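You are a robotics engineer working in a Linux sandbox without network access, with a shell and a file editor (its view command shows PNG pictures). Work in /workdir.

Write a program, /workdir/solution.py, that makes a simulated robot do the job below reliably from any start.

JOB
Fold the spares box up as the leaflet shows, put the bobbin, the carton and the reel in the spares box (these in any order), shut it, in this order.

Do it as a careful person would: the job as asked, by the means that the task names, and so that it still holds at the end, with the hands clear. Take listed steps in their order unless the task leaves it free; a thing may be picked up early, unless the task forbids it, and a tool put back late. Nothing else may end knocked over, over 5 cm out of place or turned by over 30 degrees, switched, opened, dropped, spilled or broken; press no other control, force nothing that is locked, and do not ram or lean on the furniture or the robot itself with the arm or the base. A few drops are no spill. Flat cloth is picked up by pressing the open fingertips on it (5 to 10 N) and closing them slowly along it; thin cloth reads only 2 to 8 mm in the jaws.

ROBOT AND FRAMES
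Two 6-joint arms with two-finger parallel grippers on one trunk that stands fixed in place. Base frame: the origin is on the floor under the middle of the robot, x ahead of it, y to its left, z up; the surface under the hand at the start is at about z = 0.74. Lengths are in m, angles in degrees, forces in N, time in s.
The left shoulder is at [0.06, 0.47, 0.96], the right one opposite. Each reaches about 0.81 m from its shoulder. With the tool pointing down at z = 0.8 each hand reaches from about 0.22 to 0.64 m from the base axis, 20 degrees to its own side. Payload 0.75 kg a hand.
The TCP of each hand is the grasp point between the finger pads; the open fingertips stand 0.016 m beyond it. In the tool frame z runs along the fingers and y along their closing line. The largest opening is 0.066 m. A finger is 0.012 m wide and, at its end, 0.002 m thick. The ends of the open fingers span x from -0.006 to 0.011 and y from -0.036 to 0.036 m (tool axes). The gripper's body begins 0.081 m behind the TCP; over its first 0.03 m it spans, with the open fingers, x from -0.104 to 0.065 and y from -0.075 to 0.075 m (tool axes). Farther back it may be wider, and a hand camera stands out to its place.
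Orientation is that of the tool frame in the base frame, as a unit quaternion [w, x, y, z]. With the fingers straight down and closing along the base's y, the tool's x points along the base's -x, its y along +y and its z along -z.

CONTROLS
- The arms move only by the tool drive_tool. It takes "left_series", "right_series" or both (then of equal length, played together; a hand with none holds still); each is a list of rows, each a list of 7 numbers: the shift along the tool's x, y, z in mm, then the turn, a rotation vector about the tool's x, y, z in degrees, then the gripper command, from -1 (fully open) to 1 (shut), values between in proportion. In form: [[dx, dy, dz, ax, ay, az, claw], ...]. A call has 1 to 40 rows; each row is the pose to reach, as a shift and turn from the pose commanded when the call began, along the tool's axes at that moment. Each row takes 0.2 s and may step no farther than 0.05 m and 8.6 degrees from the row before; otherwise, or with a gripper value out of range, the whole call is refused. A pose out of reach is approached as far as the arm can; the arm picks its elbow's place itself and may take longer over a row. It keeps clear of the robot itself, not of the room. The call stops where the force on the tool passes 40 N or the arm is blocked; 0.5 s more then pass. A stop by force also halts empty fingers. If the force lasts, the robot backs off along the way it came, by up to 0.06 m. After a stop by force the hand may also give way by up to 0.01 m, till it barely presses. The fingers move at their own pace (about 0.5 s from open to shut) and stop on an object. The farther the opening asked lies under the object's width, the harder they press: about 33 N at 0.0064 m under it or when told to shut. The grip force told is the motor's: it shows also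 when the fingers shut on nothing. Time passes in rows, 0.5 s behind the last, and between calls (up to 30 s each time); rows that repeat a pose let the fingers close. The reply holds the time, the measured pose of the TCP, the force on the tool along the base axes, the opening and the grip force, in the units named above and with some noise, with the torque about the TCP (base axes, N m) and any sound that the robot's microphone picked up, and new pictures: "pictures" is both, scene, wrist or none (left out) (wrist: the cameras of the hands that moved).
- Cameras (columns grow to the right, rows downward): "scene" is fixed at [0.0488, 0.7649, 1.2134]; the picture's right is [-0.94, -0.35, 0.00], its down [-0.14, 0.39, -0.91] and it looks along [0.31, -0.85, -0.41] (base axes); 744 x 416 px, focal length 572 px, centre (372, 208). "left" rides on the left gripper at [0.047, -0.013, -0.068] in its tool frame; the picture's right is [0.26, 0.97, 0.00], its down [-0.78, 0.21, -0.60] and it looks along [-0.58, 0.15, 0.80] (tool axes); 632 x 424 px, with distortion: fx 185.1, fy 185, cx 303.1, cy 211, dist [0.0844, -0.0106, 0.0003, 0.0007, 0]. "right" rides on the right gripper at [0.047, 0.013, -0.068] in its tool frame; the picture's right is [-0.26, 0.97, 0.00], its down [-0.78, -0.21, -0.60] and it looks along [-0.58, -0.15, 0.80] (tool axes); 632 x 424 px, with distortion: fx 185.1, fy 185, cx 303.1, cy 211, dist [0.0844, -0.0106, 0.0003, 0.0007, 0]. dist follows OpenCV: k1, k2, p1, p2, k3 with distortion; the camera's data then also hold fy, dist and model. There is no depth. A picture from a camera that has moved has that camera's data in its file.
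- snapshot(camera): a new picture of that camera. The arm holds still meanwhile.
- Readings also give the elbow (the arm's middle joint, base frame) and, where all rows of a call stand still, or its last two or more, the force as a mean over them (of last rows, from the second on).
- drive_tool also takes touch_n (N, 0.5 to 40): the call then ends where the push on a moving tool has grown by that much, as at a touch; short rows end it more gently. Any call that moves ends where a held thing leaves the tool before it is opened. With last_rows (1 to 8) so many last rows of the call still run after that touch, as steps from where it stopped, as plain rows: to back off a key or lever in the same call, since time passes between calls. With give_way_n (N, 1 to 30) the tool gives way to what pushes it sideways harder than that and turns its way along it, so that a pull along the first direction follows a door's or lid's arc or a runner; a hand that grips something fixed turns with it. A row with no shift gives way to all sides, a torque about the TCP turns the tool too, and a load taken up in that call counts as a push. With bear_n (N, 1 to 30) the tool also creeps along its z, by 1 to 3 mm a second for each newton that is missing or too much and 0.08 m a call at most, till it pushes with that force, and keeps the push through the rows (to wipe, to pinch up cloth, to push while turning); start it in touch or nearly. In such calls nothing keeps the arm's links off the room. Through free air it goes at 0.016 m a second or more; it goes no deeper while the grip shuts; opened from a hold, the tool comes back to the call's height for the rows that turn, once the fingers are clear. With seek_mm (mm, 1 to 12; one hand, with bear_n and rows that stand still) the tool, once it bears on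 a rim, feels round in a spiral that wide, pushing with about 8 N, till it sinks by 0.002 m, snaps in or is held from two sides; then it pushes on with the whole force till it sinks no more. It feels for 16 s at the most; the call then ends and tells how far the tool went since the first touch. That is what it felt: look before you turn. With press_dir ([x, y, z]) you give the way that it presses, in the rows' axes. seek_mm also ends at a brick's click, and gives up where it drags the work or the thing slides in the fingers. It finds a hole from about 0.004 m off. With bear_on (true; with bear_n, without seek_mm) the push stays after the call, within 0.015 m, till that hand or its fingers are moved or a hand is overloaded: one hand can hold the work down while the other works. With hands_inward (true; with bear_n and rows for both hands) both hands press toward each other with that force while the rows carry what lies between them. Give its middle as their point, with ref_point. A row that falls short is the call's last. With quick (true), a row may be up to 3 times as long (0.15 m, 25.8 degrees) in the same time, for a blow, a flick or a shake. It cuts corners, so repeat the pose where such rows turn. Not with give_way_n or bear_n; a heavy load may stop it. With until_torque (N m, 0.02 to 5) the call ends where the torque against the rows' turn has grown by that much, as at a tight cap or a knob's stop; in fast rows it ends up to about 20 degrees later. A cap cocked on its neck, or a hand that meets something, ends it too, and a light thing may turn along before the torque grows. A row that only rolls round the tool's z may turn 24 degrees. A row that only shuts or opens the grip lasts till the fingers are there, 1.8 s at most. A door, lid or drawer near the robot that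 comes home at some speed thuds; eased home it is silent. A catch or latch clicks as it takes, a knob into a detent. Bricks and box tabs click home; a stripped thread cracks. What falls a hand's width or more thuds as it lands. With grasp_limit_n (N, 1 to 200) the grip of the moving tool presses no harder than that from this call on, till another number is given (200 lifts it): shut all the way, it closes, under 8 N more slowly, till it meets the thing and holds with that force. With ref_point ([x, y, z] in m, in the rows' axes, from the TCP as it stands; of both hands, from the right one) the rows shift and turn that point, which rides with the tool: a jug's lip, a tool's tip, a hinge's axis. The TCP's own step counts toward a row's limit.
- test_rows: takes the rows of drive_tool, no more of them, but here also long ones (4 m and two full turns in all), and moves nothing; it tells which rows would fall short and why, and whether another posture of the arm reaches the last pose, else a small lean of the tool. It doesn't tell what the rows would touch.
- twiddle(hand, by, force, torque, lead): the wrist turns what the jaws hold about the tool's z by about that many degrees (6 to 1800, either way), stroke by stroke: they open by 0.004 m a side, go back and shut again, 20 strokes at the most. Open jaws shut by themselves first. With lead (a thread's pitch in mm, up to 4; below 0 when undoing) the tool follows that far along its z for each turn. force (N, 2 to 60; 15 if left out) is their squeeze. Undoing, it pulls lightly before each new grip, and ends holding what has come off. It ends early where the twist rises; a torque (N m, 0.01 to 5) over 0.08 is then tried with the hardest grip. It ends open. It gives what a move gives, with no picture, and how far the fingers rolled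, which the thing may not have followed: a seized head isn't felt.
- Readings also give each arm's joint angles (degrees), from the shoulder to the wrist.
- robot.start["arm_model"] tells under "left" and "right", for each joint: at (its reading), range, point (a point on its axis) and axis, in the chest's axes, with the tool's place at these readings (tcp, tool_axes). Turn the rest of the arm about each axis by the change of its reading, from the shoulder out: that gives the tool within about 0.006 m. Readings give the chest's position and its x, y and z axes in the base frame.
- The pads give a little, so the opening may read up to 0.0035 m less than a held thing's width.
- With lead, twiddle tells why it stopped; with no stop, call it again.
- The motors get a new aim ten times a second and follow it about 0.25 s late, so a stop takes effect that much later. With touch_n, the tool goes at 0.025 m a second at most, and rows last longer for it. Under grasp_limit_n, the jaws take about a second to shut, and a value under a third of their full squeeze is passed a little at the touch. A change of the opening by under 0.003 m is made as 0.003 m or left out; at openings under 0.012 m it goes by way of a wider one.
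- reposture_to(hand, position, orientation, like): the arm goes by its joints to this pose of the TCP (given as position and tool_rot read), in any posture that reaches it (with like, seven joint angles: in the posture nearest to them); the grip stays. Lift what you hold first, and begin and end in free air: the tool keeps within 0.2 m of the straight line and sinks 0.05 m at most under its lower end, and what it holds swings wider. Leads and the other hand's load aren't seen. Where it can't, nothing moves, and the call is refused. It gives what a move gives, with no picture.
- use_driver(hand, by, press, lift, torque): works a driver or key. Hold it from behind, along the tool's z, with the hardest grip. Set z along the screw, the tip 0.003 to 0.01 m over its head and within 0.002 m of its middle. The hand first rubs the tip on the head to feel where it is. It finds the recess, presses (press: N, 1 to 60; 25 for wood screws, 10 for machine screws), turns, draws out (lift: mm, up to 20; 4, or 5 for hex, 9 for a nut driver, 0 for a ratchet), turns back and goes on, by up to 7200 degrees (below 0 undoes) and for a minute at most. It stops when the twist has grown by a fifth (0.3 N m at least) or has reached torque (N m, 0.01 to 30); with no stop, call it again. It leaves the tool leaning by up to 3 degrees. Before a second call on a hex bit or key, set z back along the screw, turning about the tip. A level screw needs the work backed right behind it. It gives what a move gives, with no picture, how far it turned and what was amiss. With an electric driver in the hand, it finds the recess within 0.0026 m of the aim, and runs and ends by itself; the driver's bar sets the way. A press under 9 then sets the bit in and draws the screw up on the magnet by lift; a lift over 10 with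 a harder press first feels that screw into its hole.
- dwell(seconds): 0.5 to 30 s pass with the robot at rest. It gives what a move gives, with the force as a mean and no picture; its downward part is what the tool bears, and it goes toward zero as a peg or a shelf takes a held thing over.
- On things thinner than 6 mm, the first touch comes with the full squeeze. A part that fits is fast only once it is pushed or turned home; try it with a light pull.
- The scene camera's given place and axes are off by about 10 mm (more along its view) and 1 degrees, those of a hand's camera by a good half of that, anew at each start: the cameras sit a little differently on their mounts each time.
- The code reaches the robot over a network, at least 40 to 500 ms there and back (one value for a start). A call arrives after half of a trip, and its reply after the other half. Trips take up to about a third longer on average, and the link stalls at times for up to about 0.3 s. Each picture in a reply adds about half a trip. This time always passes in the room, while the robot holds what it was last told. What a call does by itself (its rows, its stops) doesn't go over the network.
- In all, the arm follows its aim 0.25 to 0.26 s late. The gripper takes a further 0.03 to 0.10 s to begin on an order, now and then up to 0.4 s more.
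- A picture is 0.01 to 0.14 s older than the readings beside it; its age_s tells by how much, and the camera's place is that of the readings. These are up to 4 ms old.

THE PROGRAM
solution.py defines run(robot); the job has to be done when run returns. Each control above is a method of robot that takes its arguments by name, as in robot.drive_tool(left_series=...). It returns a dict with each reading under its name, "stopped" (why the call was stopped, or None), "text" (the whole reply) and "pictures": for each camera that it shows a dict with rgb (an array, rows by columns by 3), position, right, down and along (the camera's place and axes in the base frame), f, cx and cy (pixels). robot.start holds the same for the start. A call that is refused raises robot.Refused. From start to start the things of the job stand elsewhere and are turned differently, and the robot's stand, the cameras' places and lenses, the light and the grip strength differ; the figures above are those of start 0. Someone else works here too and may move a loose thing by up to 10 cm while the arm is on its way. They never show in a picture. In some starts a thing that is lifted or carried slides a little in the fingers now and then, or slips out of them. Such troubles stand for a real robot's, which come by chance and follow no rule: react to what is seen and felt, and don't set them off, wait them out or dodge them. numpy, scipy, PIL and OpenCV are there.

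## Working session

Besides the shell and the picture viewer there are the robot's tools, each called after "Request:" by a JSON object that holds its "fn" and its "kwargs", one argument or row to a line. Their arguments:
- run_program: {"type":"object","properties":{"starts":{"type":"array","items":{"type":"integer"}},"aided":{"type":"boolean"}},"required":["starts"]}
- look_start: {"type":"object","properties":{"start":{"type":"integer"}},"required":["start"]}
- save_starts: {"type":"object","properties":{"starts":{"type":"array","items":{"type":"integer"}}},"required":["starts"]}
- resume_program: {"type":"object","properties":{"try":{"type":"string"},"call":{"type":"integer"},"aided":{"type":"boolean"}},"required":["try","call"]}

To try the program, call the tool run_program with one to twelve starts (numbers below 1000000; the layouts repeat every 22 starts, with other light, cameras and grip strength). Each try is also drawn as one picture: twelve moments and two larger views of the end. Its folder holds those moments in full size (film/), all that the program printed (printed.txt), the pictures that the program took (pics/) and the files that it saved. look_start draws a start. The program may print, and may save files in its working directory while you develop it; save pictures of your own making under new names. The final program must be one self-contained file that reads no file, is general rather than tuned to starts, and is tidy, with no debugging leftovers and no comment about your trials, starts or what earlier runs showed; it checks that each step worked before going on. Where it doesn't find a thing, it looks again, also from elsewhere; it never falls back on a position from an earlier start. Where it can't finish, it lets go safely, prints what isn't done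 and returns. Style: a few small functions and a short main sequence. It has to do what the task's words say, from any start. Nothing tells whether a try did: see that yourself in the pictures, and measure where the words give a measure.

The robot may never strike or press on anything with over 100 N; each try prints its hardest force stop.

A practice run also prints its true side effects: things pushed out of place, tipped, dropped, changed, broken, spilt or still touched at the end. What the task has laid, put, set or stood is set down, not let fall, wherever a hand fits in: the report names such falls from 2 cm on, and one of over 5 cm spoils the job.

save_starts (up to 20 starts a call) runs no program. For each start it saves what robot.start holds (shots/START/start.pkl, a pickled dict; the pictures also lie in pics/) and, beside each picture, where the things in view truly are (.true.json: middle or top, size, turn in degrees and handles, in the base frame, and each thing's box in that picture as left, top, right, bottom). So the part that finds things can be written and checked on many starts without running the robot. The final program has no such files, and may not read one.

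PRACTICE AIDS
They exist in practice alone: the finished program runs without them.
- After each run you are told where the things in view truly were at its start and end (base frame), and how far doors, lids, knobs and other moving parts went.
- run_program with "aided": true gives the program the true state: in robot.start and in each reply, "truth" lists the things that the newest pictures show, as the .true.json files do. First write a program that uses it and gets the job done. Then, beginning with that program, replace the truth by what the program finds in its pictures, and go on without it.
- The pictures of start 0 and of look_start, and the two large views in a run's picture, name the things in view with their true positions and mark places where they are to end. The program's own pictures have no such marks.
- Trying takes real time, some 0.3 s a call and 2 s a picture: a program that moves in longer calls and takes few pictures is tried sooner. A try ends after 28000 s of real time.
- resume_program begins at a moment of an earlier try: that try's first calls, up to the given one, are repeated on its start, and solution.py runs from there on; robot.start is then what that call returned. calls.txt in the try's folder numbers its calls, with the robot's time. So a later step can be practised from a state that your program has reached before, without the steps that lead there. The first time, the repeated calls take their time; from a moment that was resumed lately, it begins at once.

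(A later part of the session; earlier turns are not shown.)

View /workdir/v/s.png

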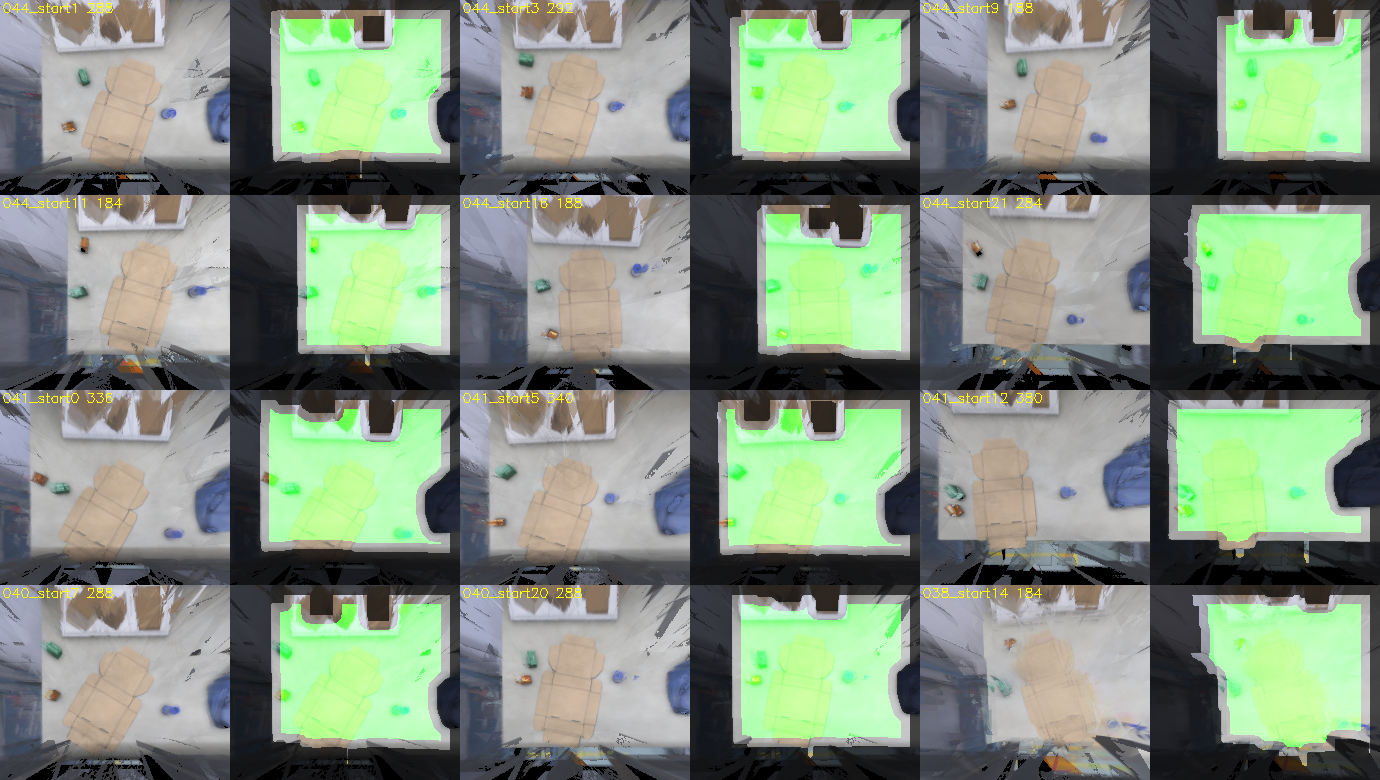

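```bash
cd /workdir; sed -n '/== fold_front/,/PRINT/p' runs/044_start1/log.txt | cut -c1-170 | head -40; echo; sed -n '/== fold_front/,/PRINT/p' runs/044_start3/log.txt | cut -c1-170 | head -40
```

```text
== fold_front  (resume at 243) spot 265 27 1
244 t407 fly<grip_walls l:e[1 -1 0]F[-3 7 0]w43.7 r:e[1 1 1]F[-4 -8 1]w44.3  
  see [213] d[1 0 0] err[ 0.2  0.2 -0. ] 
247 t409 grip_walls<fold_front l:e[1 0 -1]F[-4 6 0]w1.9 r:e[0 0 0]F[-4 -8 0]w1.9 LS=90 RS=90 
248 t412 carry<fold_front l:e[2 0 -2]F[-7 7 1]w1.9 r:e[1 -1 0]F[-7 -8 1]w1.9  
249 t415 rock<fold_front l:e[1 1 2]F[2 -2 5]w1.9 r:e[1 1 3]F[0 2 2]w1.9 box[-27 0 1] tilt50 RFE=86 LFE=86 FW=45 WT=4 
250 t416 wait<rock box[-27 0 1] tilt50  
251 t419 rock<fold_front l:e[2 0 2]F[-9 11 7]w1.9 r:e[1 -1 4]F[-8 -11 6]w1.9 box[-1 -1 0] tilt3 BW=3 RFE=83 LFE=83 FW=20 
252 t421 release_walls<fold_front l:e[1 -1 -5]F[-1 2 -3]w31.9 box[-1 0 0] tilt3 LS=81 
253 t421 fold_front r:e[2 0 4]F[-8 -11 10]w1.9 box[0 0 0] tilt3  
254 t425 fly<raise_front l:e[2 0 1]F[5 -3 -5]w63.8 box[1 1 0] tilt2 WT=1 
  see [103] d[-2 0 0] err[-2.2 -0.9  0.1] FW:26/20
256 t427 raise_front<fold_front l:e[1 0 -1]F[-3 4 3]w63.8 box[2 1 0] tilt2  
257 t430 raise_front<fold_front l:e[0 2 -1]F[-6 5 -1]w64.2 box[5 0 0] tilt4 LFE=86 FW=77 RFE=89 
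258 t432 raise_front<fold_front l:e[2 0 2]F[-2 0 -4]w63.8 box[4 0 1] tilt1 RFE=86 LFE=83 FW=37 
259 t433 fly<roll_front l:e[3 1 2]F[-1 1 -4]w63.8 box[4 0 1] tilt1  
260 t436 fly<roll_front l:e[0 1 -1]F[-2 5 1]w0.0 box[4 0 0] tilt1  
261 t440 roll_front<fold_front l:e[0 0 1]F[-4 6 2]w39.3 box[6 -1 0] IW=5 WT=6 LFE=87 FW=80 BW=0 RFE=89 
262 t441 roll_front<fold_front l:e[2 -1 3]F[-5 7 5]w55.7 box[6 0 0] LFE=97 WT=42 IW=13 FW=91 RFE=92 
263 t443 roll_front<fold_front l:e[0 -1 0]F[-6 5 6]w45.8 box[6 0 0] WT=85 LS=89 
264 t444 roll_front<fold_front l:e[3 0 1]F[-4 5 6]w42.0 box[6 0 0] LFE=92 WT=98 IW=31 
265 t445 roll_front<fold_front l:e[4 1 0]F[-4 5 4]w32.7 box[5 0 0] IW=57 
266 t447 roll_front<fold_front l:e[4 1 1]F[7 -5 2]w8.2 box[4 -1 1] IW=109 WT=71 
267 t449 roll_front<fold_front l:e[1 0 -1]F[-1 1 -4]w29.5 box[4 0 1]  
268 t452 fly<roll_front l:e[1 -2 3]F[0 0 -1]w0.0 box[4 0 1]  
269 t454 roll_front<fold_front l:e[0 1 -2]F[1 0 18]w0.0 box[4 0 1] IW=67 LFE=88 WT=55 FW=52 RFE=88 
270 t456 fly<park l:e[3 -2 0]F[0 0 -3]w0.0 box[4 0 1] IW=61 WT=52 LFE=85 LS=83 
271 t457 fly<park l:e[1 0 -2]F[5 -4 -3]w65.9 box[4 0 1]  
272 t459 release_walls<fold_front r:e[0 1 -4]F[-2 0 -3]w32.3 box[4 0 1] RS=82 RFE=84 
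273 t461 fly<park l:e[0 1 -1]F[4 -3 -3]w65.9 r:e[0 1 -1]F[6 6 -2]w65.9 box[4 0 1]  
  item bobbin n2 err[-4 4 -90]
  see [292] d[3 0 1] err[-0.9  0.  -0.1] IW:98/61 WT:81/51 FW:53/51
PRINT Went wrong: fold_front: the front wall stands at 53 degrees

== fold_front  (resume at 282) spot 275 31 1
283 t485 fly<grip_walls l:e[1 0 1]F[-4 6 1]w44.1 r:e[2 1 2]F[-5 -8 1]w44.1  
  see [231] d[0 0 0] err[-0.8 -1.6  0. ] 
286 t488 grip_walls<fold_front l:e[1 0 1]F[-4 8 2]w1.9 r:e[0 1 1]F[-5 -8 1]w1.9 RS=89 LS=90 
287 t491 carry<fold_front l:e[2 1 1]F[-7 7 1]w1.9 r:e[2 0 1]F[-7 -9 0]w1.9 box[3 0 0]  
288 t494 rock<fold_front l:e[3 0 2]F[0 -1 4]w1.9 r:e[2 0 1]F[0 0 3]w1.9 box[-23 1 0] tilt50 LFE=87 FW=47 WT=3 
289 t495 wait<rock box[-23 1 0] tilt50  
290 t498 rock<fold_front l:e[2 1 4]F[-8 11 8]w1.9 r:e[2 1 4]F[-10 -12 5]w1.9 box[1 1 0] tilt2 LFE=83 FW=20 
291 t499 release_walls<fold_front l:e[0 -1 -3]F[-1 1 -4]w32.3 box[2 2 0] tilt2 LS=82 
292 t500 fold_front r:e[2 1 4]F[-8 -9 10]w1.9 box[2 2 -1] tilt3 BW=3 
293 t504 fly<raise_front l:e[2 -1 0]F[4 -5 -4]w66.0 box[3 3 0] tilt2  
  see [98] d[1 0 0] err[-2.  -2.8  0.3] FW:27/20
295 t506 raise_front<fold_front l:e[2 -1 1]F[-3 3 4]w66.0 box[2 3 -1] tilt2  
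296 t509 raise_front<fold_front l:e[-1 2 -1]F[-6 6 -2]w66.0 box[4 3 -1] tilt5 RS=92 LFE=87 FW=79 RFE=89 
297 t511 raise_front<fold_front l:e[0 1 2]F[-1 0 -4]w66.0 box[3 2 0] tilt2 RFE=86 LFE=83 FW=38 
298 t512 fly<roll_front l:e[1 1 1]F[0 0 -4]w66.0 box[3 2 0] tilt2  
299 t516 fly<roll_front l:e[3 1 1]F[-2 7 1]w0.0 box[3 2 0] tilt2  
300 t520 roll_front<fold_front l:e[-1 -1 1]F[-3 6 3]w39.8 box[5 2 0] IW=5 WT=6 LFE=87 FW=80 BW=0 RFE=89 
301 t521 roll_front<fold_front l:e[2 0 2]F[-6 7 5]w56.3 box[6 2 -1] WT=45 LFE=97 IW=13 FW=91 RFE=92 
302 t523 roll_front<fold_front l:e[-1 -1 2]F[-6 5 7]w46.2 box[6 2 -1] WT=83 LS=88 
303 t524 roll_front<fold_front l:e[3 0 1]F[-4 5 6]w42.4 box[6 2 -1] LFE=93 WT=98 IW=29 LS=91 
304 t525 roll_front<fold_front l:e[4 1 1]F[-1 5 4]w32.7 box[5 2 0] IW=54 
305 t527 roll_front<fold_front l:e[3 1 2]F[3 -1 4]w8.4 box[4 2 0] LFE=90 IW=109 WT=71 LS=88 
306 t530 roll_front<fold_front l:e[1 1 -3]F[-1 0 -4]w30.4 box[4 2 0]  
307 t534 fly<roll_front l:e[2 -2 1]F[-3 2 -1]w0.0 box[4 2 0]  
308 t536 roll_front<fold_front l:e[2 0 2]F[-2 5 22]w0.0 box[4 2 0] IW=106 
309 t538 fly<park l:e[1 1 -4]F[0 1 -5]w0.0 box[4 2 0]  
310 t539 fly<park l:e[2 1 -2]F[7 -5 -4]w66.0 box[4 2 0]  
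311 t541 release_walls<fold_front r:e[-1 2 -3]F[-1 -1 -4]w31.6 box[4 2 0]  
312 t543 fly<park l:e[1 2 -2]F[5 -3 -3]w66.0 r:e[0 1 -1]F[6 6 -2]w65.5 box[4 2 0]  
  item bobbin n2 err[1 -1 66]
  see [311] d[2 2 0] err[-2.1 -0.3  0.1] WT:101/70 IW:99/106 FW:101/90
PRINT Went wrong: fold_front: the front wall stands at 101 degrees
```

```bash
cd /workdir; sed -n '/== fold_wing -1/,/PRINT/p' runs/044_start3/log.txt | cut -c1-170 | head -30; echo; sed -n '/== fold_wing 1/,/PRINT/p' runs/044_start21/log.txt | cut -c1-170 | head -30;  sed -n '/== shut/,$p' runs/044_start21/log.txt | cut -c1-170 | head -42
```

```text
== fold_wing -1 (resume at 207) spot 270 27 0
208 t377 fly<pin l:e[1 -2 -2]F[-7 6 1]w0.0 r:e[2 -1 1]F[-9 -8 1]w65.8  
  see [172] d[0 0 0] err[-0.1 -1.2  0.2] 
211 t380 pin<fold_wing l:e[-2 -2 1]F[-1 1 23]w0.0  
212 t381 fly<lift_edge r:e[2 -2 1]F[-7 -7 1]w65.8  
  see [86] d[1 -1 0] err[-0.1 -1.8  0.1] RW:-0/0
214 t383 settle<lift_edge r:e[2 -1 -1]F[3 2 3]w65.8  
215 t384 lift_edge<fold_wing r:e[-1 0 -1]F[-9 -11 10]w66.0  
216 t385 lift_edge<fold_wing r:e[-2 1 -1]F[-7 -20 4]w66.0  
217 t388 lift_edge<fold_wing r:e[-2 -6 -17]F[-2 -21 -6]w65.8 box[3 4 0]  
218 t389 lift_edge<fold_wing r:e[-2 2 -4]F[-1 -1 -3]w65.8 box[3 4 0]  
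219 t390 fly<lift_edge r:e[-1 0 -5]F[9 9 -2]w65.8 box[3 4 0]  
  see [66] d[1 3 0] err[-1.3 -0.9 -0.3] RW:22/1
221 t392 fly<lift_edge r:e[1 0 -4]F[7 4 -3]w65.8  
222 t394 settle<lift_edge r:e[0 -1 1]F[0 -1 2]w65.8  
223 t396 lift_edge<fold_wing r:e[-3 6 2]F[-4 -3 -1]w65.8  
224 t398 fold_wing r:e[-1 1 -2]F[-11 -13 16]w24.9  
225 t402 wait<fold_wing  
226 t404 fold_wing r:e[-3 1 -6]F[8 6 -5]w44.2  
227 t406 fly<park l:e[-1 0 -6]F[-2 2 -3]w0.0 r:e[0 -1 -5]F[1 3 -4]w44.2  
228 t408 fly<park l:e[0 1 2]F[5 -5 -2]w66.0 r:e[-1 -2 2]F[5 6 -2]w66.0  
  item reel n2 err[10 0 0]
  see [237] d[0 0 0] err[-0.  -1.8 -0.2] RW:8/1
PRINT Went wrong: fold_wing -1: the right wing stands at 8 degrees

== fold_wing 1 (resume at 187) spot 267 29 1
188 t332 fly<pin l:e[5 5 0]F[-7 6 1]w66.0 r:e[-2 1 3]F[-7 -8 2]w0.0  
  see [210] d[0 0 0] err[-0.3  0.3  0.1] 
191 t335 pin<fold_wing r:e[-2 2 0]F[-6 -4 19]w0.0  
192 t336 fly<lift_edge l:e[6 4 0]F[-7 7 0]w66.0  
  see [99] d[0 0 0] err[-0.3 -0.1  0.3] LW:1/0
194 t338 settle<lift_edge l:e[3 4 -2]F[1 -1 3]w66.0  
195 t339 lift_edge<fold_wing l:e[-1 1 -1]F[-3 5 9]w66.0  
196 t340 lift_edge<fold_wing l:e[-1 -1 0]F[-8 20 7]w66.0  
197 t342 lift_edge<fold_wing l:e[-2 9 -21]F[2 18 -11]w66.0 box[3 -2 0]  
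198 t344 lift_edge<fold_wing l:e[-1 0 -3]F[1 -1 -4]w66.0 box[4 -2 -1]  
199 t345 fly<lift_edge l:e[1 3 -5]F[8 -5 -4]w66.0 box[4 -2 -1]  
  see [60] d[2 -2 0] err[-1.5  0.6  0.6] LW:20/1
201 t346 fly<lift_edge l:e[0 1 -5]F[7 -4 -4]w66.0  
202 t348 settle<lift_edge l:e[0 2 -2]F[-3 2 2]w66.0  
203 t350 lift_edge<fold_wing l:e[-1 -6 3]F[-1 3 -3]w66.0  
204 t352 fold_wing l:e[0 -1 -2]F[-8 9 16]w24.6  
205 t356 wait<fold_wing  
206 t358 fold_wing l:e[-1 -1 -3]F[6 -6 -4]w44.4  
207 t360 fly<park l:e[-1 0 -3]F[0 -1 -4]w44.4 r:e[-2 1 -7]F[-2 0 -4]w0.0  
208 t362 fly<park l:e[2 3 -2]F[5 -5 -3]w66.0 r:e[-1 2 0]F[5 6 -3]w66.0  
  item bobbin n2 err[-10 21 -78]
  item reel n2 err[11 -10 0]
  see [199] d[0 0 0] err[-0.7  0.8  0.3] LW:5/1
PRINT Went wrong: fold_wing 1: the left wing stands at 5 degrees
== shut  (resume at 420) spot 360 30 2
421 t719 fly<shut l:e[-1 1 0]F[-8 3 2]w0.0 r:e[1 0 0]F[-2 -7 2]w0.0  
  see [182] d[-1 1 0] err[-1.3  0.6  0.3] 
424 t721 settle<shut r:e[3 1 2]F[-1 -6 2]w0.0  
425 t722 shut r:e[2 2 0]F[-3 1 16]w0.0  
426 t725 shut l:e[-1 2 -11]F[11 -7 -4]w0.0 BW=60 
427 t726 shut l:e[2 1 -8]F[11 -8 -2]w0.0 lid=18 BW=67 
428 t728 shut l:e[1 0 -5]F[10 -7 -2]w0.0 BW=86 
429 t729 shut l:e[5 3 -1]F[10 -5 -1]w0.0 lid=32 BW=91 
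430 t730 shut l:e[5 4 0]F[8 -5 -1]w0.0 lid=49 
431 t731 shut l:e[5 4 0]F[8 -4 0]w0.0 r:e[-1 0 -3]F[0 1 7]w0.0 lid=52 flap=74 
432 t732 shut l:e[7 3 3]F[9 -5 1]w0.0 r:e[-2 -1 -3]F[-5 -6 15]w0.0 flap=91 
433 t733 shut l:e[5 1 5]F[6 -2 6]w0.0 r:e[-2 -1 -2]F[2 9 10]w0.0 lid=58 
434 t734 shut l:e[2 1 0]F[5 -2 8]w0.0 r:e[-2 -1 -3]F[2 9 6]w0.0 lid=72 
435 t735 shut l:e[6 1 5]F[4 2 17]w0.0 r:e[-4 -4 -5]F[-1 4 6]w0.0 BW=88 
436 t737 shut r:e[-6 5 -1]F[-8 -8 3]w0.0 flap=88 lid=75 
437 t739 shut l:e[10 0 11]F[3 -1 2]w0.0 r:e[-4 7 33]F[1 2 0]w0.0 flap=85 lid=78 WT=94 BW=85 IW=85 stopped in row 6 (right hand): the force on the tool passed its limit at
PRINT Went wrong: shut: stopped in row 6 (right hand): the force on the tool passed its limit at 50 N (the readings are from after the stop); the commanded pose is now th
438 t741 let_go l:e[-2 3 -3]F[6 -6 -3]w0.0 flap=70 lid=74 
439 t743 let_go r:e[0 -2 -3]F[4 7 -3]w0.0 lid=59 BW=77 
440 t745 fly<park l:e[0 1 0]F[6 -6 -2]w65.4 r:e[1 -1 0]F[5 6 -2]w66.0 box[2 -2 3] RBE=89 lid=42 bobbin=(330,55,752,4,0) carton=(378,56,751,-176,0) reel=(358,0,752,160,0) 
  item bobbin n2 err[1 -4 89]
  see [248, 338, 342, 342] d[4 -1 3] err[1.3 0.2 0.1] lid:32/42 WT:81/94
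443 t750 fly<shut l:e[-1 2 2]F[-8 2 2]w0.0 r:e[0 -2 1]F[0 3 3]w0.0  
  see [155] d[2 1 0] err[ 3.4  1.2 -0.2] WT:81/94 IW:98/85
446 t752 settle<shut r:e[2 1 1]F[-3 -6 2]w0.0 box[-3 -1 0]  
447 t754 shut r:e[2 0 0]F[-2 4 16]w0.0 box[-3 -1 0]  
448 t756 shut l:e[-1 1 -1]F[-10 6 2]w0.0 box[-3 -2 0] BW=49 
449 t757 shut l:e[-2 2 -6]F[11 -6 -3]w0.0 box[-3 -2 0] BW=54 
450 t759 shut l:e[-1 1 -4]F[9 -7 -3]w0.0 box[-3 -2 0] lid=48 BW=68 
451 t760 shut l:e[1 2 -2]F[7 -6 -2]w0.0 box[-3 -2 0] lid=54 BW=77 
452 t761 shut l:e[0 2 -1]F[6 -5 -3]w0.0 box[-3 -1 0] lid=60 BW=84 
453 t762 shut l:e[2 2 2]F[8 -5 -2]w0.0 r:e[2 -2 -1]F[-1 -2 9]w0.0 box[-5 -3 1] flap=78 BW=81 
454 t763 shut l:e[5 1 4]F[9 -5 0]w0.0 r:e[3 -2 -2]F[-2 -3 12]w0.0 box[-5 -3 1] flap=94 bobbin=(328,52,752,5,0) 
455 t764 shut l:e[2 -1 7]F[5 -1 5]w0.0 r:e[2 -2 -1]F[6 10 8]w0.0 box[-5 -3 1] flap=100 
456 t766 shut l:e[-4 0 -4]F[2 -2 3]w0.0 r:e[0 -3 -1]F[2 6 10]w0.0 box[-5 -3 1] lid=82 BW=86 
457 t767 shut l:e[-5 2 -7]F[3 -3 4]w0.0 r:e[-1 -3 0]F[0 2 9]w0.0 box[-5 -3 1] flap=89 lid=90 
458 t769 shut r:e[-2 0 -1]F[-3 -8 1]w0.0 box[-5 -3 1]  
459 t772 shut l:e[-3 2 -4]F[3 0 8]w0.0 r:e[1 -6 -7]F[-1 2 11]w0.0 box[-5 -3 1] flap=84 lid=96 
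460 t777 wait<shut box[-5 -3 1]  
461 t779 shut l:e[-2 1 -2]F[-1 1 -4]w0.0 box[-5 -4 1]  
462 t781 shut r:e[1 -2 -5]F[-1 -1 -4]w0.0 box[-5 -3 1]  
```

```bash
cd /workdir && wc -l src/*.py && cat src/a_head.py src/b_arm.py src/c_box.py
```

```text
   41 src/a_head.py
  141 src/b_arm.py
   96 src/c_box.py
  221 src/d_view.py
   71 src/d_z_things.py
   95 src/e_rig.py
   73 src/f_look.py
   77 src/g_spot.py
  197 src/h_fold.py
  205 src/i_items.py
   31 src/j_shut.py
   32 src/k_main.py
 1280 total
import contextlib
import itertools
import re

import cv2
import numpy as np
from scipy.optimize import least_squares
from scipy.spatial.transform import Rotation

X, Y, Z = np.eye(3)
LEFT, RIGHT = 1, -1
NAME = {LEFT: "left", RIGHT: "right"}
BENCH = 740.0
WIDE = 66.0
LANE = 25.0


class Trouble(Exception):
    """A step did not work."""


def turn(vector):
    return Rotation.from_rotvec(vector, degrees=True).as_matrix()


def turn_of(matrix):
    return Rotation.from_matrix(matrix).as_rotvec(degrees=True)


def unit(vector):
    return np.asarray(vector, float) / np.linalg.norm(vector)


def cos(degrees):
    return np.cos(np.radians(degrees))


def sin(degrees):
    return np.sin(np.radians(degrees))


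class Arm:
    """One arm: its kinematics, and rows that allow for its soft joints. Lengths in mm."""

    JOINTS = [0, 1, 3, 4, 5, 6]
    LAG = np.array([0.2, 1.0, 0.55, 0.35, 0.25, 0.35])
    SAG = np.array([0, 0.35, 0, 0, 0.2, 0])
    STIFFNESS = np.array([170, 250, 390, 70, 170, 15.0]) * 1000

    def __init__(self, side, start):
        self.name = NAME[side]
        model, chest = start["arm_model"][self.name], np.array(start["chest position"])
        self.zero = np.array(model["at"])[self.JOINTS]
        self.range = np.array(model["range"])[self.JOINTS]
        self.points = (np.array(model["point"])[self.JOINTS] + chest) * 1000
        self.axes = np.array([unit(a) for a in np.array(model["axis"])[self.JOINTS]])
        self.tcp = (np.array(model["tcp"]) + chest) * 1000
        self.frame = turn(turn_of(np.array(model["tool_axes"]).T))
        self.errors = self.offsets, self.footing, self.mount = np.zeros((3, 6))
        self.heading = np.zeros(6)
        self.gap = WIDE
        self.read(start)
        self.command = self.told
        self.relax()

    def forward(self, joints):
        """Place, axes and Jacobian of the tool."""
        R, t, points, axes = np.eye(3), np.zeros(3), [], []
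        for point, axis, step in zip(self.points, self.axes, turn(self.axes * (joints - self.zero)[:, None])):
            points.append(R @ point + t)
            axes.append(R @ axis)
            R, t = R @ step, R @ (point - step @ point) + t
        p = R @ self.tcp + t
        return p, R @ self.frame, np.vstack([np.cross(axes, p - points).T, np.transpose(axes)])

    def inverse(self, p, R, joints):
        """Joint angles near the given ones for this pose, and whether they reach it."""
        joints, weight = np.array(joints, float), np.repeat([1, 200], 3)
        for _ in range(40):
            here, axes, J = self.forward(joints)
            miss = np.r_[p - here, np.radians(turn_of(R @ axes.T))] * weight
            if np.abs(miss).max() < 0.02:
                break
            J = J * weight[:, None]
            step = np.degrees(np.linalg.solve(J.T @ J + np.eye(6), J.T @ miss))
            joints += step * min(1, 15 / np.abs(step).max())
        free = np.all(joints > self.range[:, 0] + 3) and np.all(joints < self.range[:, 1] - 3)
        return joints, np.abs(miss).max() < 0.3 and free and joints[2] > 25

    def read(self, reply):
        w, x, y, z = reply[self.name + "_tool_rot"]
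        self.told = np.array(reply[self.name + "_position"]) * 1000, Rotation.from_quat([x, y, z, w]).as_matrix()
        self.joints = self.inverse(*self.told, np.array(reply[self.name + "_joint angles"])[self.JOINTS])[0]
        self.width = reply[self.name + "_gripper_width"] * 1000

    def relax(self):
        """Plans on from where the arm has got to."""
        self.aim, self.force, self.bias = self.joints + self.offsets, np.zeros(3), np.zeros(6)

    def trim(self):
        """Makes up for how far the arm is off its aim, until its next swing."""
        self.bias = self.bias + np.clip(self.aim - self.offsets - self.joints, -0.8, 0.8)

    def correct(self, errors):
        """Takes over how far the joints, the arm's footing and the camera's mount are off."""
        self.aim = self.aim + errors[0] - self.offsets
        self.errors = self.offsets, self.footing, self.mount = errors

    def true(self, joints, footing):
        p, R, _ = self.forward(joints)
        tilt = turn(footing[3:])
        return tilt @ (p - self.points[1]) + self.points[1] + footing[:3], tilt @ R

    def pose(self):
        return self.true(self.joints + self.offsets, self.footing)

    def aimed(self):
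        return self.true(self.aim, self.footing)

    def posture(self, p, R):
        """The natural joint angles for a pose."""
        wrist = p - 200 * R[:, 2] - self.points[1]
        for roll in (0, -110, 110):
            joints = self.inverse(p, R, [np.degrees(np.arctan2(wrist[1], wrist[0])), 30, 80, 0, 70, roll])[0]
            joints[3:] = (joints[3:] + 180) % 360 - 180
            if joints[4] < 0:
                joints[3:] = (joints[3:] * [1, -1, 1] + [0, 180, 0]) % 360 - 180
            joints, ok = self.inverse(p, R, joints)
            if ok:
                return joints
        raise Trouble(f"a pose is out of the {self.name} arm's reach")

    def line(self, joints, p, R, count=1, pace=25):
        """Joint angles along a straight line to a pose."""
        here, axes, _ = self.forward(joints)
        angle, steps = turn_of(axes.T @ R), []
        count = int(np.ceil(max(count, np.linalg.norm(p - here) / pace, np.linalg.norm(angle) / 7) - 1e-3))
        for share in np.arange(1, count + 1) / count:
            joints, ok = self.inverse(here + (p - here) * share, axes @ turn(angle * share), joints)
            if not ok:
                raise Trouble(f"a path is out of the {self.name} arm's reach")
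            steps.append(joints)
        return steps

    def swing(self, joints, p, R, count):
        """Joint angles along an even swing of the joints to a pose."""
        goal = self.posture(p, R)
        probe = [self.forward(between)[:2] for between in np.linspace(joints, goal, 9)]
        count = max(count, *(8 * max(np.linalg.norm(b[0] - a[0]) / 40, np.linalg.norm(turn_of(a[1].T @ b[1])) / 7.3)
                             for a, b in zip(probe, probe[1:])))
        return np.linspace(joints, goal, int(np.ceil(count)) + 1)[1:]

    def plan(self, path, pace, swing):
        """Commanded poses and gaps that take the true tool through waypoints (place, axes, gap, force)."""
        commands, level = [], turn(-self.footing[3:])
        if swing:
            self.bias = np.zeros(6)
        for p, R, gap, force in path:
            p, R = level @ (p - self.points[1] - self.footing[:3]) + self.points[1], level @ R
            count = max(np.linalg.norm(force - self.force) / 6, abs(gap - self.gap) / 20, 1)
            steps = self.swing(self.aim, p, R, count) if swing else self.line(self.aim, p, R, count, pace)
            for done, joints in enumerate(steps, 1):
                share = done / len(steps)
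                self.heading = np.clip(self.heading + (joints - self.aim) / 0.3, -1, 1)
                self.aim = joints
                torque = self.forward(joints)[2][:3].T @ (self.force + (force - self.force) * share)
                lead = self.LAG * self.heading - self.SAG + self.bias + np.degrees(torque / self.STIFFNESS)
                place, axes, _ = self.forward(joints - self.offsets + lead)
                before = commands[-1] if commands else self.command
                shift, angle = place - before[0], turn_of(before[1].T @ axes)
                parts = int(max(np.linalg.norm(shift) / 49, np.linalg.norm(angle) / 8.5)) + 1
                for part in np.arange(1, parts + 1) / parts:
                    commands.append((before[0] + shift * part, before[1] @ turn(angle * part), self.gap + (gap - self.gap) * share))
            self.gap, self.force = gap, force
        return commands

    def rows(self, commands):
        p0, R0 = self.command
        self.command = commands[-1][:2]
        return [np.r_[R0.T @ (p - p0), turn_of(R0.T @ R), np.clip(1 - 2 * gap / WIDE, -1, 1)].tolist() for p, R, gap in commands]


def blank():
    """The panels of the flat blank: parent, direction from the hinge and outline, which begins on the hinge.

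    The box's own frame has its origin in the middle of the floor, u toward the lid and v to the left.
    """
    def whole(*half):
        return [*half, *((u, -v) for u, v in half[::-1])]

    table = {
        "floor": (None, X, whole((-66.4, 76.3), (66.6, 76.3))),
        "front wall": ("floor", -X, whole((-66.4, 77.5), (-112, 77.5))),
        "wall top": ("front wall", -X, whole((-112, 73.5), (-118.5, 73.5))),
        "inner wall": ("wall top", -X, whole((-118.5, 73.4), (-161.2, 70.6))),
        "back wall": ("floor", X, whole((66.6, 76.4), (112, 76.4))),
        "lid": ("back wall", X, whole((112, 72.6), (235, 72.6))),
        "flap": ("lid", X, whole((235, 67.7), (271.7, 55.4))),
    }
    for s, name in NAME.items():
        for part, parent, out, outline in (
                (" side", "floor", Y, [(-63.2, 76.3), (63.2, 76.3), (63.2, 121.3), (-63.2, 121.3)]),
                (" front ear", name + " side", -X, [(-63.2, 79.9), (-121.9, 79.7), (-121.9, 109.2), (-102, 119.3), (-63.2, 119.3)]),
                (" back ear", name + " side", X, [(63.2, 79.9), (115.6, 79.9), (115.6, 109.6), (95.3, 119.6), (63.2, 119.6)]),
                (" wing", "lid", Y, [(117.8, 72), (119.3, 79), (125, 87.9), (138.3, 98.6), (158.2, 109), (213.9, 109), (228.4, 72)]),
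                (" tab", "inner wall", -X, [(-161.2, 25.5), (-164.2, 26), (-164.2, 59.8), (-161.2, 60.2)])):
            table[name + part] = parent, out * [1, s, 1], [(u, s * v) for u, v in outline]
    return table


class Panel:
    """A panel's hinge, and points along both rims of its board."""

    def __init__(self, parent, out, outline):
        self.parent, self.axis, self.pivot = parent, np.cross(out, Z), np.array([*outline[0], 1.5])
        corners = np.array(outline, float)
        rim = np.vstack([np.linspace(a, b, int(np.linalg.norm(b - a) / 10) + 1, endpoint=False)
                         for a, b in zip(corners, np.roll(corners, -1, 0))])
        self.points = np.vstack([np.c_[rim, np.full(len(rim), z)] for z in (0.0, 3.0)])


PANELS = {name: Panel(*entry) for name, entry in blank().items()}
HINGES = [name for name in PANELS if name != "floor" and "tab" not in name]
LOCKED = {"wall top": 81, "inner wall": 98}


class Box:
    """Where the box lies, and how far each of its creases is folded."""

    def __init__(self, place, axes, angles):
        self.place, self.axes, self.angles = np.array(place, float), axes, dict(angles)

    @staticmethod
    def lying(x, y, yaw, angles=()):
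        return Box([x, y, BENCH], turn(Z * yaw), angles)

    @property
    def spot(self):
        """Its x, y and turn on the bench."""
        return np.r_[self.place[:2], turn_of(self.axes)[2]]

    def local(self, points):
        return (points - self.place) @ self.axes

    def world(self, point):
        return self.place + self.axes @ point

    def folded(self, angles):
        return Box(self.place, self.axes, {**self.angles, **angles})

    def changed(self, step):
        """The box after a shift, a turn and a change of each hinge's angle."""
        angles = {name: self.angles.get(name, 0) + change for name, change in zip(HINGES, step[6:])}
        return Box(self.place + step[:3], turn(step[3:6]) @ self.axes, angles)

    def frames(self):
        frames = {None: (self.axes, self.place)}
        folds = turn([panel.axis * self.angles.get(name, 0) for name, panel in PANELS.items()])
        for (name, panel), fold in zip(PANELS.items(), folds):
            R, t = frames[panel.parent]
            frames[name] = R @ fold, t + R @ (panel.pivot - fold @ panel.pivot)
        return frames

    def solids(self):
        frames = self.frames()
        return {name: panel.points @ frames[name][0].T + frames[name][1] for name, panel in PANELS.items()}

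    def motions(self, name, points, frames):
        """How points of a panel move with each number of a step."""
        motions = np.zeros((len(points), 6 + len(HINGES), 3))
        motions[:, :3] = np.eye(3)
        motions[:, 3:6] = np.radians(np.cross(np.eye(3), (points - self.place)[:, None]))
        while name:
            panel, (R, t) = PANELS[name], frames[name]
            if name in HINGES:
                motions[:, 6 + HINGES.index(name)] = np.radians(np.cross(R @ panel.axis, points - R @ panel.pivot - t))
            name = panel.parent
        return motions
```

```bash
cd /workdir && cat src/d_view.py src/d_z_things.py
```

```text
CORNERS = np.array([[8.7, 33, 14.2], [8.7, -33, 14.2]])
CELL = 4.0
MAP = np.stack(np.meshgrid(np.arange(60, 840, CELL), np.arange(-460, 460, CELL), [BENCH], indexing="ij"), -1)[:, :, 0]


class View:
    """A hand camera's picture without its distortion, and where it was taken from."""

    def __init__(self, picture, arm):
        self.arm, self.joints = arm, arm.joints
        p, R, _ = arm.forward(arm.joints)
        axes = turn(turn_of(np.column_stack([picture["right"], picture["down"], picture["along"]])))
        self.seat = R.T @ (np.array(picture["position"]) * 1000 - p), R.T @ axes
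        self.place, self.axes = self.stand(*arm.errors)
        self.focal = np.array([picture["f"], picture.get("fy", picture["f"])])
        self.centre = np.array([picture["cx"], picture["cy"]])
        K = np.array([[self.focal[0], 0, self.centre[0]], [0, self.focal[1], self.centre[1]], [0, 0, 1]])
        lens = np.array(picture.get("dist", np.zeros(5)), float)
        rgb = cv2.undistort(np.ascontiguousarray(picture["rgb"]), K, lens).astype(np.float32)
        self.inside = cv2.erode(np.uint8(rgb.max(2) > 0), np.ones((7, 7)), borderValue=0) > 0
        self.log = np.log(cv2.GaussianBlur(rgb, (0, 0), 0.8) + 8)

    def stand(self, offsets, footing, mount):
        """The camera's true place and axes, if the arm is off by this much."""
        p, R = self.arm.true(self.joints + offsets, footing)
        return p + R @ (self.seat[0] + mount[:3]), R @ turn(mount[3:]) @ self.seat[1]

    def balance(self, bench):
        """Sorts the pixels by their colour relative to the bench's."""
        self.colour = self.log - np.float32(bench)
        self.tint = self.colour @ np.float32([2, -1, -1])
        self.ground = (self.inside & (self.colour.mean(2) > -0.75) & (self.tint < 0.175)).astype(np.float32)
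        self.card = (self.inside & (self.tint >= 0.175)).astype(np.float32)
        rows, columns = np.indices(self.inside.shape)
        dip = -np.dstack([(np.dstack([columns, rows]) - self.centre) / self.focal, np.ones_like(rows)]) @ self.axes[2]
        area = ((self.place[2] - BENCH) / self.focal[0]) ** 2 / np.maximum(dip, 0.1) ** 3
        self.sign = (self.card * (self.colour.mean(2) > -0.9) - self.ground) * np.float32(np.minimum(area, 8))
        return self

    def local(self, points):
        return (points - self.place) @ self.axes

    def pixels(self, points):
        local = self.local(points)
        return self.centre + self.focal * local[..., :2] / np.maximum(local[..., 2:], 1e-3)

    def sample(self, image, pixels):
        return cv2.remap(image, np.float32(pixels).clip(-99, 999), None, cv2.INTER_LINEAR)

    def plan(self, image, height=0):
        """An image of this view as a map of the bench."""
        return self.sample(image, self.pixels(MAP + Z * height))

    def bench_colour(self):
        """The colour of the bright pixels in front of the robot that are less brown than the card."""
        near = (np.abs(MAP[..., 0] - 400) < 170) & (np.abs(MAP[..., 1]) < 260)
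        colours = self.plan(self.log)[near & (self.plan(np.float32(self.inside)) > 0.99)]
        light = colours.mean(1)
        colours = colours[light > np.percentile(light, 95) - 0.4]
        tint = colours @ [2, -1, -1]
        return np.median(colours[np.abs(tint - np.percentile(tint, 25)) < 0.12], axis=0)

    def hull(self, points):
        """Those points of a convex body that make its outline."""
        local = self.local(points)
        points = points[np.abs(local[:, :2]).max(1) < 3 * local[:, 2]]
        if len(points) < 3:
            return points[:0]
        return points[cv2.convexHull(np.float32(self.pixels(points)), returnPoints=False)[:, 0]]

    def cover(self, hulls):
        mask = np.zeros(self.inside.shape, np.uint8)
        for hull in hulls:
            if len(hull):
                cv2.fillConvexPoly(mask, np.int32(np.round(self.pixels(hull) * 16)), 1, shift=4)
        return mask

    def edges(self, box, reach):
        """Along the box's outline: how far off the card's edge is seen, and how a step would move the outline."""
        hulls = {name: self.hull(points) for name, points in box.solids().items()}
        names, points, normals = [], [], []
        for name, hull in hulls.items():
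            corners = self.pixels(hull)
            sides = np.roll(corners, -1, 0) - corners
            ends = np.cumsum(np.linalg.norm(sides, axis=1))
            if len(hull) > 2:
                at = np.interp(np.arange(2, ends[-1], 4), np.r_[0, ends], np.arange(len(ends) + 1))
                index = at.astype(int)
                points.append(hull[index] + (np.roll(hull, -1, 0) - hull)[index] * (at % 1)[:, None])
                normals.append(sides[index, ::-1] * [1, -1] / np.linalg.norm(sides[index], axis=1)[:, None])
                names += [name] * len(at)
        if not names:
            return np.zeros(0), np.zeros((0, 6 + len(HINGES)))
        names, points, normals = np.array(names), np.vstack(points), np.vstack(normals)
        along = np.arange(-reach - 3, reach + 4)
        lines = self.pixels(points)[:, None] + along[:, None] * normals[:, None]
        cover = self.sample(self.cover(hulls.values()), lines)
        free = ~cover[:, (along >= 2) & (along <= 5)].any(1)
        card, ground, tint = (self.sample(image, lines) for image in (self.card, self.ground, self.tint))
        found = (card[:, :-6] > 0.5) & (ground[:, 5:-1] > 0.5) & (ground[:, 6:] > 0.5)
        drop = tint[:, 2:-4] - tint[:, 4:-2]
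        best = (found * drop * np.exp(-(along[3:-3] / reach) ** 2)).argmax(1).clip(1, 2 * reach - 1)
        before, peak, after = (drop[np.arange(len(best)), best + k] for k in (-1, 0, 1))
        keep = free & found[np.arange(len(best)), best] & (peak > 0.06) & (peak >= np.maximum(before, after))
        misses = best - reach + 0.5 * (before - after) / np.minimum(before - 2 * peak + after, -1e-6)
        names, points, normals = names[keep], points[keep], normals[keep] * self.focal
        local = self.local(points)
        pull = np.c_[normals, -(normals * local[:, :2]).sum(1) / local[:, 2]] / local[:, 2:] @ self.axes.T
        slopes, frames = np.zeros((len(points), 6 + len(HINGES))), box.frames()
        for name in set(names):
            own = names == name
            slopes[own] = np.einsum("ijk,ik->ij", box.motions(name, points[own], frames), pull[own])
        return misses[keep], slopes


def fit(views, box, doubt, reaches=(20, 14, 9, 6, 4, 3, 3)):
    """Moves the box, by about as much as is in doubt, until its outline lies on the card's edges.

    Gives the box, the number of edge points that agree, and how well they fix each number of a step.
    """
    total, prior = np.zeros(len(doubt)), np.diag(1 / np.maximum(doubt, 1e-3) ** 2)
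    for reach in reaches:
        misses, slopes = map(np.concatenate, zip(*(view.edges(box, reach) for view in views)))
        step, scale = np.zeros(len(doubt)), max(1.0, reach / 4)
        for width in (3 * scale, 2 * scale, scale, scale):
            weights = 0.1 / scale ** 2 / (1 + ((misses - slopes @ step) / width) ** 2)
            known = slopes.T @ (slopes * weights[:, None])
            step = np.linalg.solve(known + prior, slopes.T @ (weights * misses) - prior @ total)
        box, total = box.changed(step), total + step
    return box, int((np.abs(misses - slopes @ step) < 1.5).sum()), known


def agreement(views, box):
    """Card less ground within the box's outline, in square mm of the bench behind it."""
    solids = box.solids().values()
    masks = [view.cover(map(view.hull, solids)) for view in views]
    return sum(cv2.mean(view.sign, mask)[0] * cv2.countNonZero(mask) for view, mask in zip(views, masks))


def search(views, box):
    """Shifts and turns the box for as long as that makes it cover clearly more card."""
    best = agreement(views, box)
    for size in (48, 24, 12):
        while True:
            moves = [Box.lying(*box.spot + np.multiply(step, (size, size, size / 3)), box.angles)
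                     for step in itertools.product((-1, 0, 1), repeat=3)]
            scores = [agreement(views, move) for move in moves]
            if max(scores) <= best + 150 * len(views):
                break
            box, best = moves[np.argmax(scores)], max(scores)
    return box


def refold(views, box, expected):
    """The box with some creases at the angles that suit the views, or as expected where the views do not tell."""
    def score(angles):
        return agreement(views, box.folded(angles)) - 3 * sum(abs(angles[name] - expected[name]) for name in angles)

    best = max(({name: angle * share for name, angle in expected.items()} for share in np.linspace(0, 1, 6)), key=score)
    for name in expected:
        best = max(({**best, name: angle} for angle in (expected[name], *range(0, 131, 10))), key=score)
    return box.folded(best)


def fingertips(views):
    """The directions in which one camera sees the near corners of its open fingertips."""
    view = views[0]
    rows, columns = np.nonzero(np.exp(np.max([each.colour.mean(2) for each in views], axis=0)) < 0.62)
    dark = (np.c_[columns, rows] - view.centre) / view.focal
    seen = []
    for corner in CORNERS:
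        near, beyond = (bearing(point, *view.seat) for point in (corner, corner + [1, -np.sign(corner[1]), 0]))
        close = dark[np.linalg.norm(dark - near, axis=1) < 0.2]
        height = close @ unit(beyond - near)
        seen.append(close[height > height.max() - 1 / view.focal[0]].mean(0))
    return np.array(seen)


def bearing(points, place, axes):
    local = (points - place) @ axes
    return local[..., :2] / local[..., 2:]


def calibrate(views, box):
    """Finds the errors of both arms and the blank's place from views of the flat blank.

    Gives the blank, and whether the views agree on it.
    """
    own = {view.arm: [each for each in views if each.arm is view.arm] for view in views}
    tips = {arm: fingertips(own[arm]) for arm in own}
    spread = np.repeat([2.5, 2.0, 0.4, 5.0, 0.6], [6, 3, 3, 3, 3])
    numbers = np.r_[box.spot, np.zeros(36)]

    def misses(numbers):
        box, errors = Box.lying(*numbers[:3]), dict(zip(own, numbers[3:].reshape(2, 3, 6)))
        out = []
        for view, seen, weight in sights:
            place, axes = view.stand(*errors[view.arm])
            D = view.axes @ axes.T
            out.append(weight @ np.r_[view.place + D @ (box.place - place) - seen.place, turn_of(D @ box.axes @ seen.axes.T)])
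        for arm in own:
            (place, axes), mount = own[arm][0].seat, errors[arm][2]
            out += [(bearing(CORNERS, place + mount[:3], turn(mount[3:]) @ axes) - tips[arm]).ravel() / 0.004,
                    errors[arm].ravel() / spread]
        return np.concatenate(out)

    for reaches in ((36, 30, 24, 18, 12, 8, 5, 3), (16, 10, 6, 4, 3), (6, 4, 3, 3)):
        sights = []
        for view in views:
            seen, count, known = fit([view], box, np.r_[20, 20, 20, 4, 4, 4, np.zeros(len(HINGES))], reaches)
            if count > 40:
                scatter = np.linalg.inv(3 * known[:6, :6] + 1e-4 * np.eye(6)) + np.diag(np.repeat([0.3, 0.08], 3) ** 2)
                sights.append((view, seen, np.linalg.cholesky(np.linalg.inv(scatter)).T))
        solution = least_squares(misses, numbers, x_scale="jac", loss="soft_l1", f_scale=3, max_nfev=10)
        numbers, box = solution.x, Box.lying(*solution.x[:3])
        for arm, errors in zip(own, numbers[3:].reshape(2, 3, 6)):
            arm.correct(errors)
        for view in views:
            view.place, view.axes = view.stand(*view.arm.errors)
    agree = [view for (view, _, _), miss in zip(sights, solution.fun[:6 * len(sights)].reshape(-1, 6)) if np.abs(miss).max() < 4]
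    return box, all(sum(view in agree for view in own[arm]) >= 4 for arm in own)
SIZES = {"carton": (52, 30, 17), "bobbin": (36, 28, 18), "reel": (36, 36, 18)}


class Block:
    """The cuboid round some points of a thing's own frame, for keeping clear of it."""

    def __init__(self, points, place, axes, spare=0):
        self.place, self.axes, self.low, self.high = place, axes, np.min(points, 0) - spare, np.max(points, 0) + spare

    def distance(self, points):
        local = (points - self.place) @ self.axes
        beyond = np.maximum(self.low - local, local - self.high)
        return np.linalg.norm(np.maximum(beyond, 0), axis=-1) + np.minimum(beyond.max(-1), 0)


def item_points(name, shrink=0):
    """Points round an item's sides, with the origin under its middle."""
    length, width, height = SIZES[name]
    around = np.arange(0, 360, 15)
    ring = np.c_[cos(around), sin(around)]
    if name != "reel":
        ring /= np.abs(ring).max(1)[:, None]
    ring *= length / 2 - shrink, width / 2 - shrink
    return np.vstack([np.c_[ring, np.full(len(ring), z)] for z in (height - shrink, height / 2, 2 * shrink)])


def item_colour(view, name):
    """The pixels that have an item's colour: green, copper or blue."""
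    red, green, blue = np.moveaxis(view.colour, 2, 0)
    own = {"carton": (green - red > 0.17) & (green - blue > -0.06), "bobbin": view.tint > 0.8,
           "reel": (blue - red > 0.5) & (blue - green > 0.4)}[name]
    return np.float32(own & view.inside & (view.colour.max(2) > -1.3))


def find_item(views, name):
    """Where an item lies (place and axes), or None. It is a small patch of its colour that stands alone."""
    masks = [item_colour(view, name) for view in views]
    plains = [(view.ground + view.card) * (1 - mask) for view, mask in zip(views, masks)]
    votes, others = (sum(view.plan(image, 12) for view, image in zip(views, images)) for images in (masks, plains))
    share = votes / (votes + others + 0.2)
    middle, inner, outer = (cv2.boxFilter(share, -1, (n, n), normalize=False) for n in (5, 19, 27))
    alone = middle / 25 - (outer - inner) / 90
    if alone.max() < 0.25:
        return None
    place, yaw, points = MAP.reshape(-1, 3)[alone.argmax()], 0, item_points(name, 2)
    for reach, swing in ((14, 82), (4, 10)):
        shifts = np.linspace(-reach, reach, 9)
        places = place + np.array([(x, y, 0) for x in shifts for y in shifts])
        yaws = yaw + np.linspace(-swing, swing, 13)
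        cloud = (places[:, None, None] + np.einsum("aij,pj->api", turn(yaws[:, None] * Z), points)).reshape(-1, len(points), 3)
        scores = sum(view.sample(cv2.GaussianBlur(mask - plain, (0, 0), 1.5), view.pixels(cloud)).mean(1)
                     for view, mask, plain in zip(views, masks, plains))
        place, yaw = places[scores.argmax() // len(yaws)], yaws[scores.argmax() % len(yaws)]
    return place, turn(Z * yaw * (name != "reel"))


def bench_map(views):
    """For each cell of the map, how far it lies within the bare bench (or the card on it)."""
    votes = 0
    for view in views:
        light = view.colour.mean(2)
        bench = (light > -0.4) & (view.tint > -0.11) & (view.colour[..., 2] - view.colour[..., 1] < 0.09)
        votes = votes + view.plan(np.float32(view.inside & (light > -1.2)) * (2 * np.float32(bench) - 1))
    bench = cv2.morphologyEx(cv2.medianBlur(np.uint8(votes > 0), 5), cv2.MORPH_CLOSE, np.ones((21, 21)), borderValue=0)
    return cv2.distanceTransform(bench, cv2.DIST_L2, 5) * CELL


def bench_edge(depth):
    """The y up to which the bench reaches on the left."""
    band = depth[(MAP[:, 0, 0] > 330) & (MAP[:, 0, 0] < 520)]
    return MAP[0, :, 1][(band > 0).mean(0) > 0.6].max()
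```

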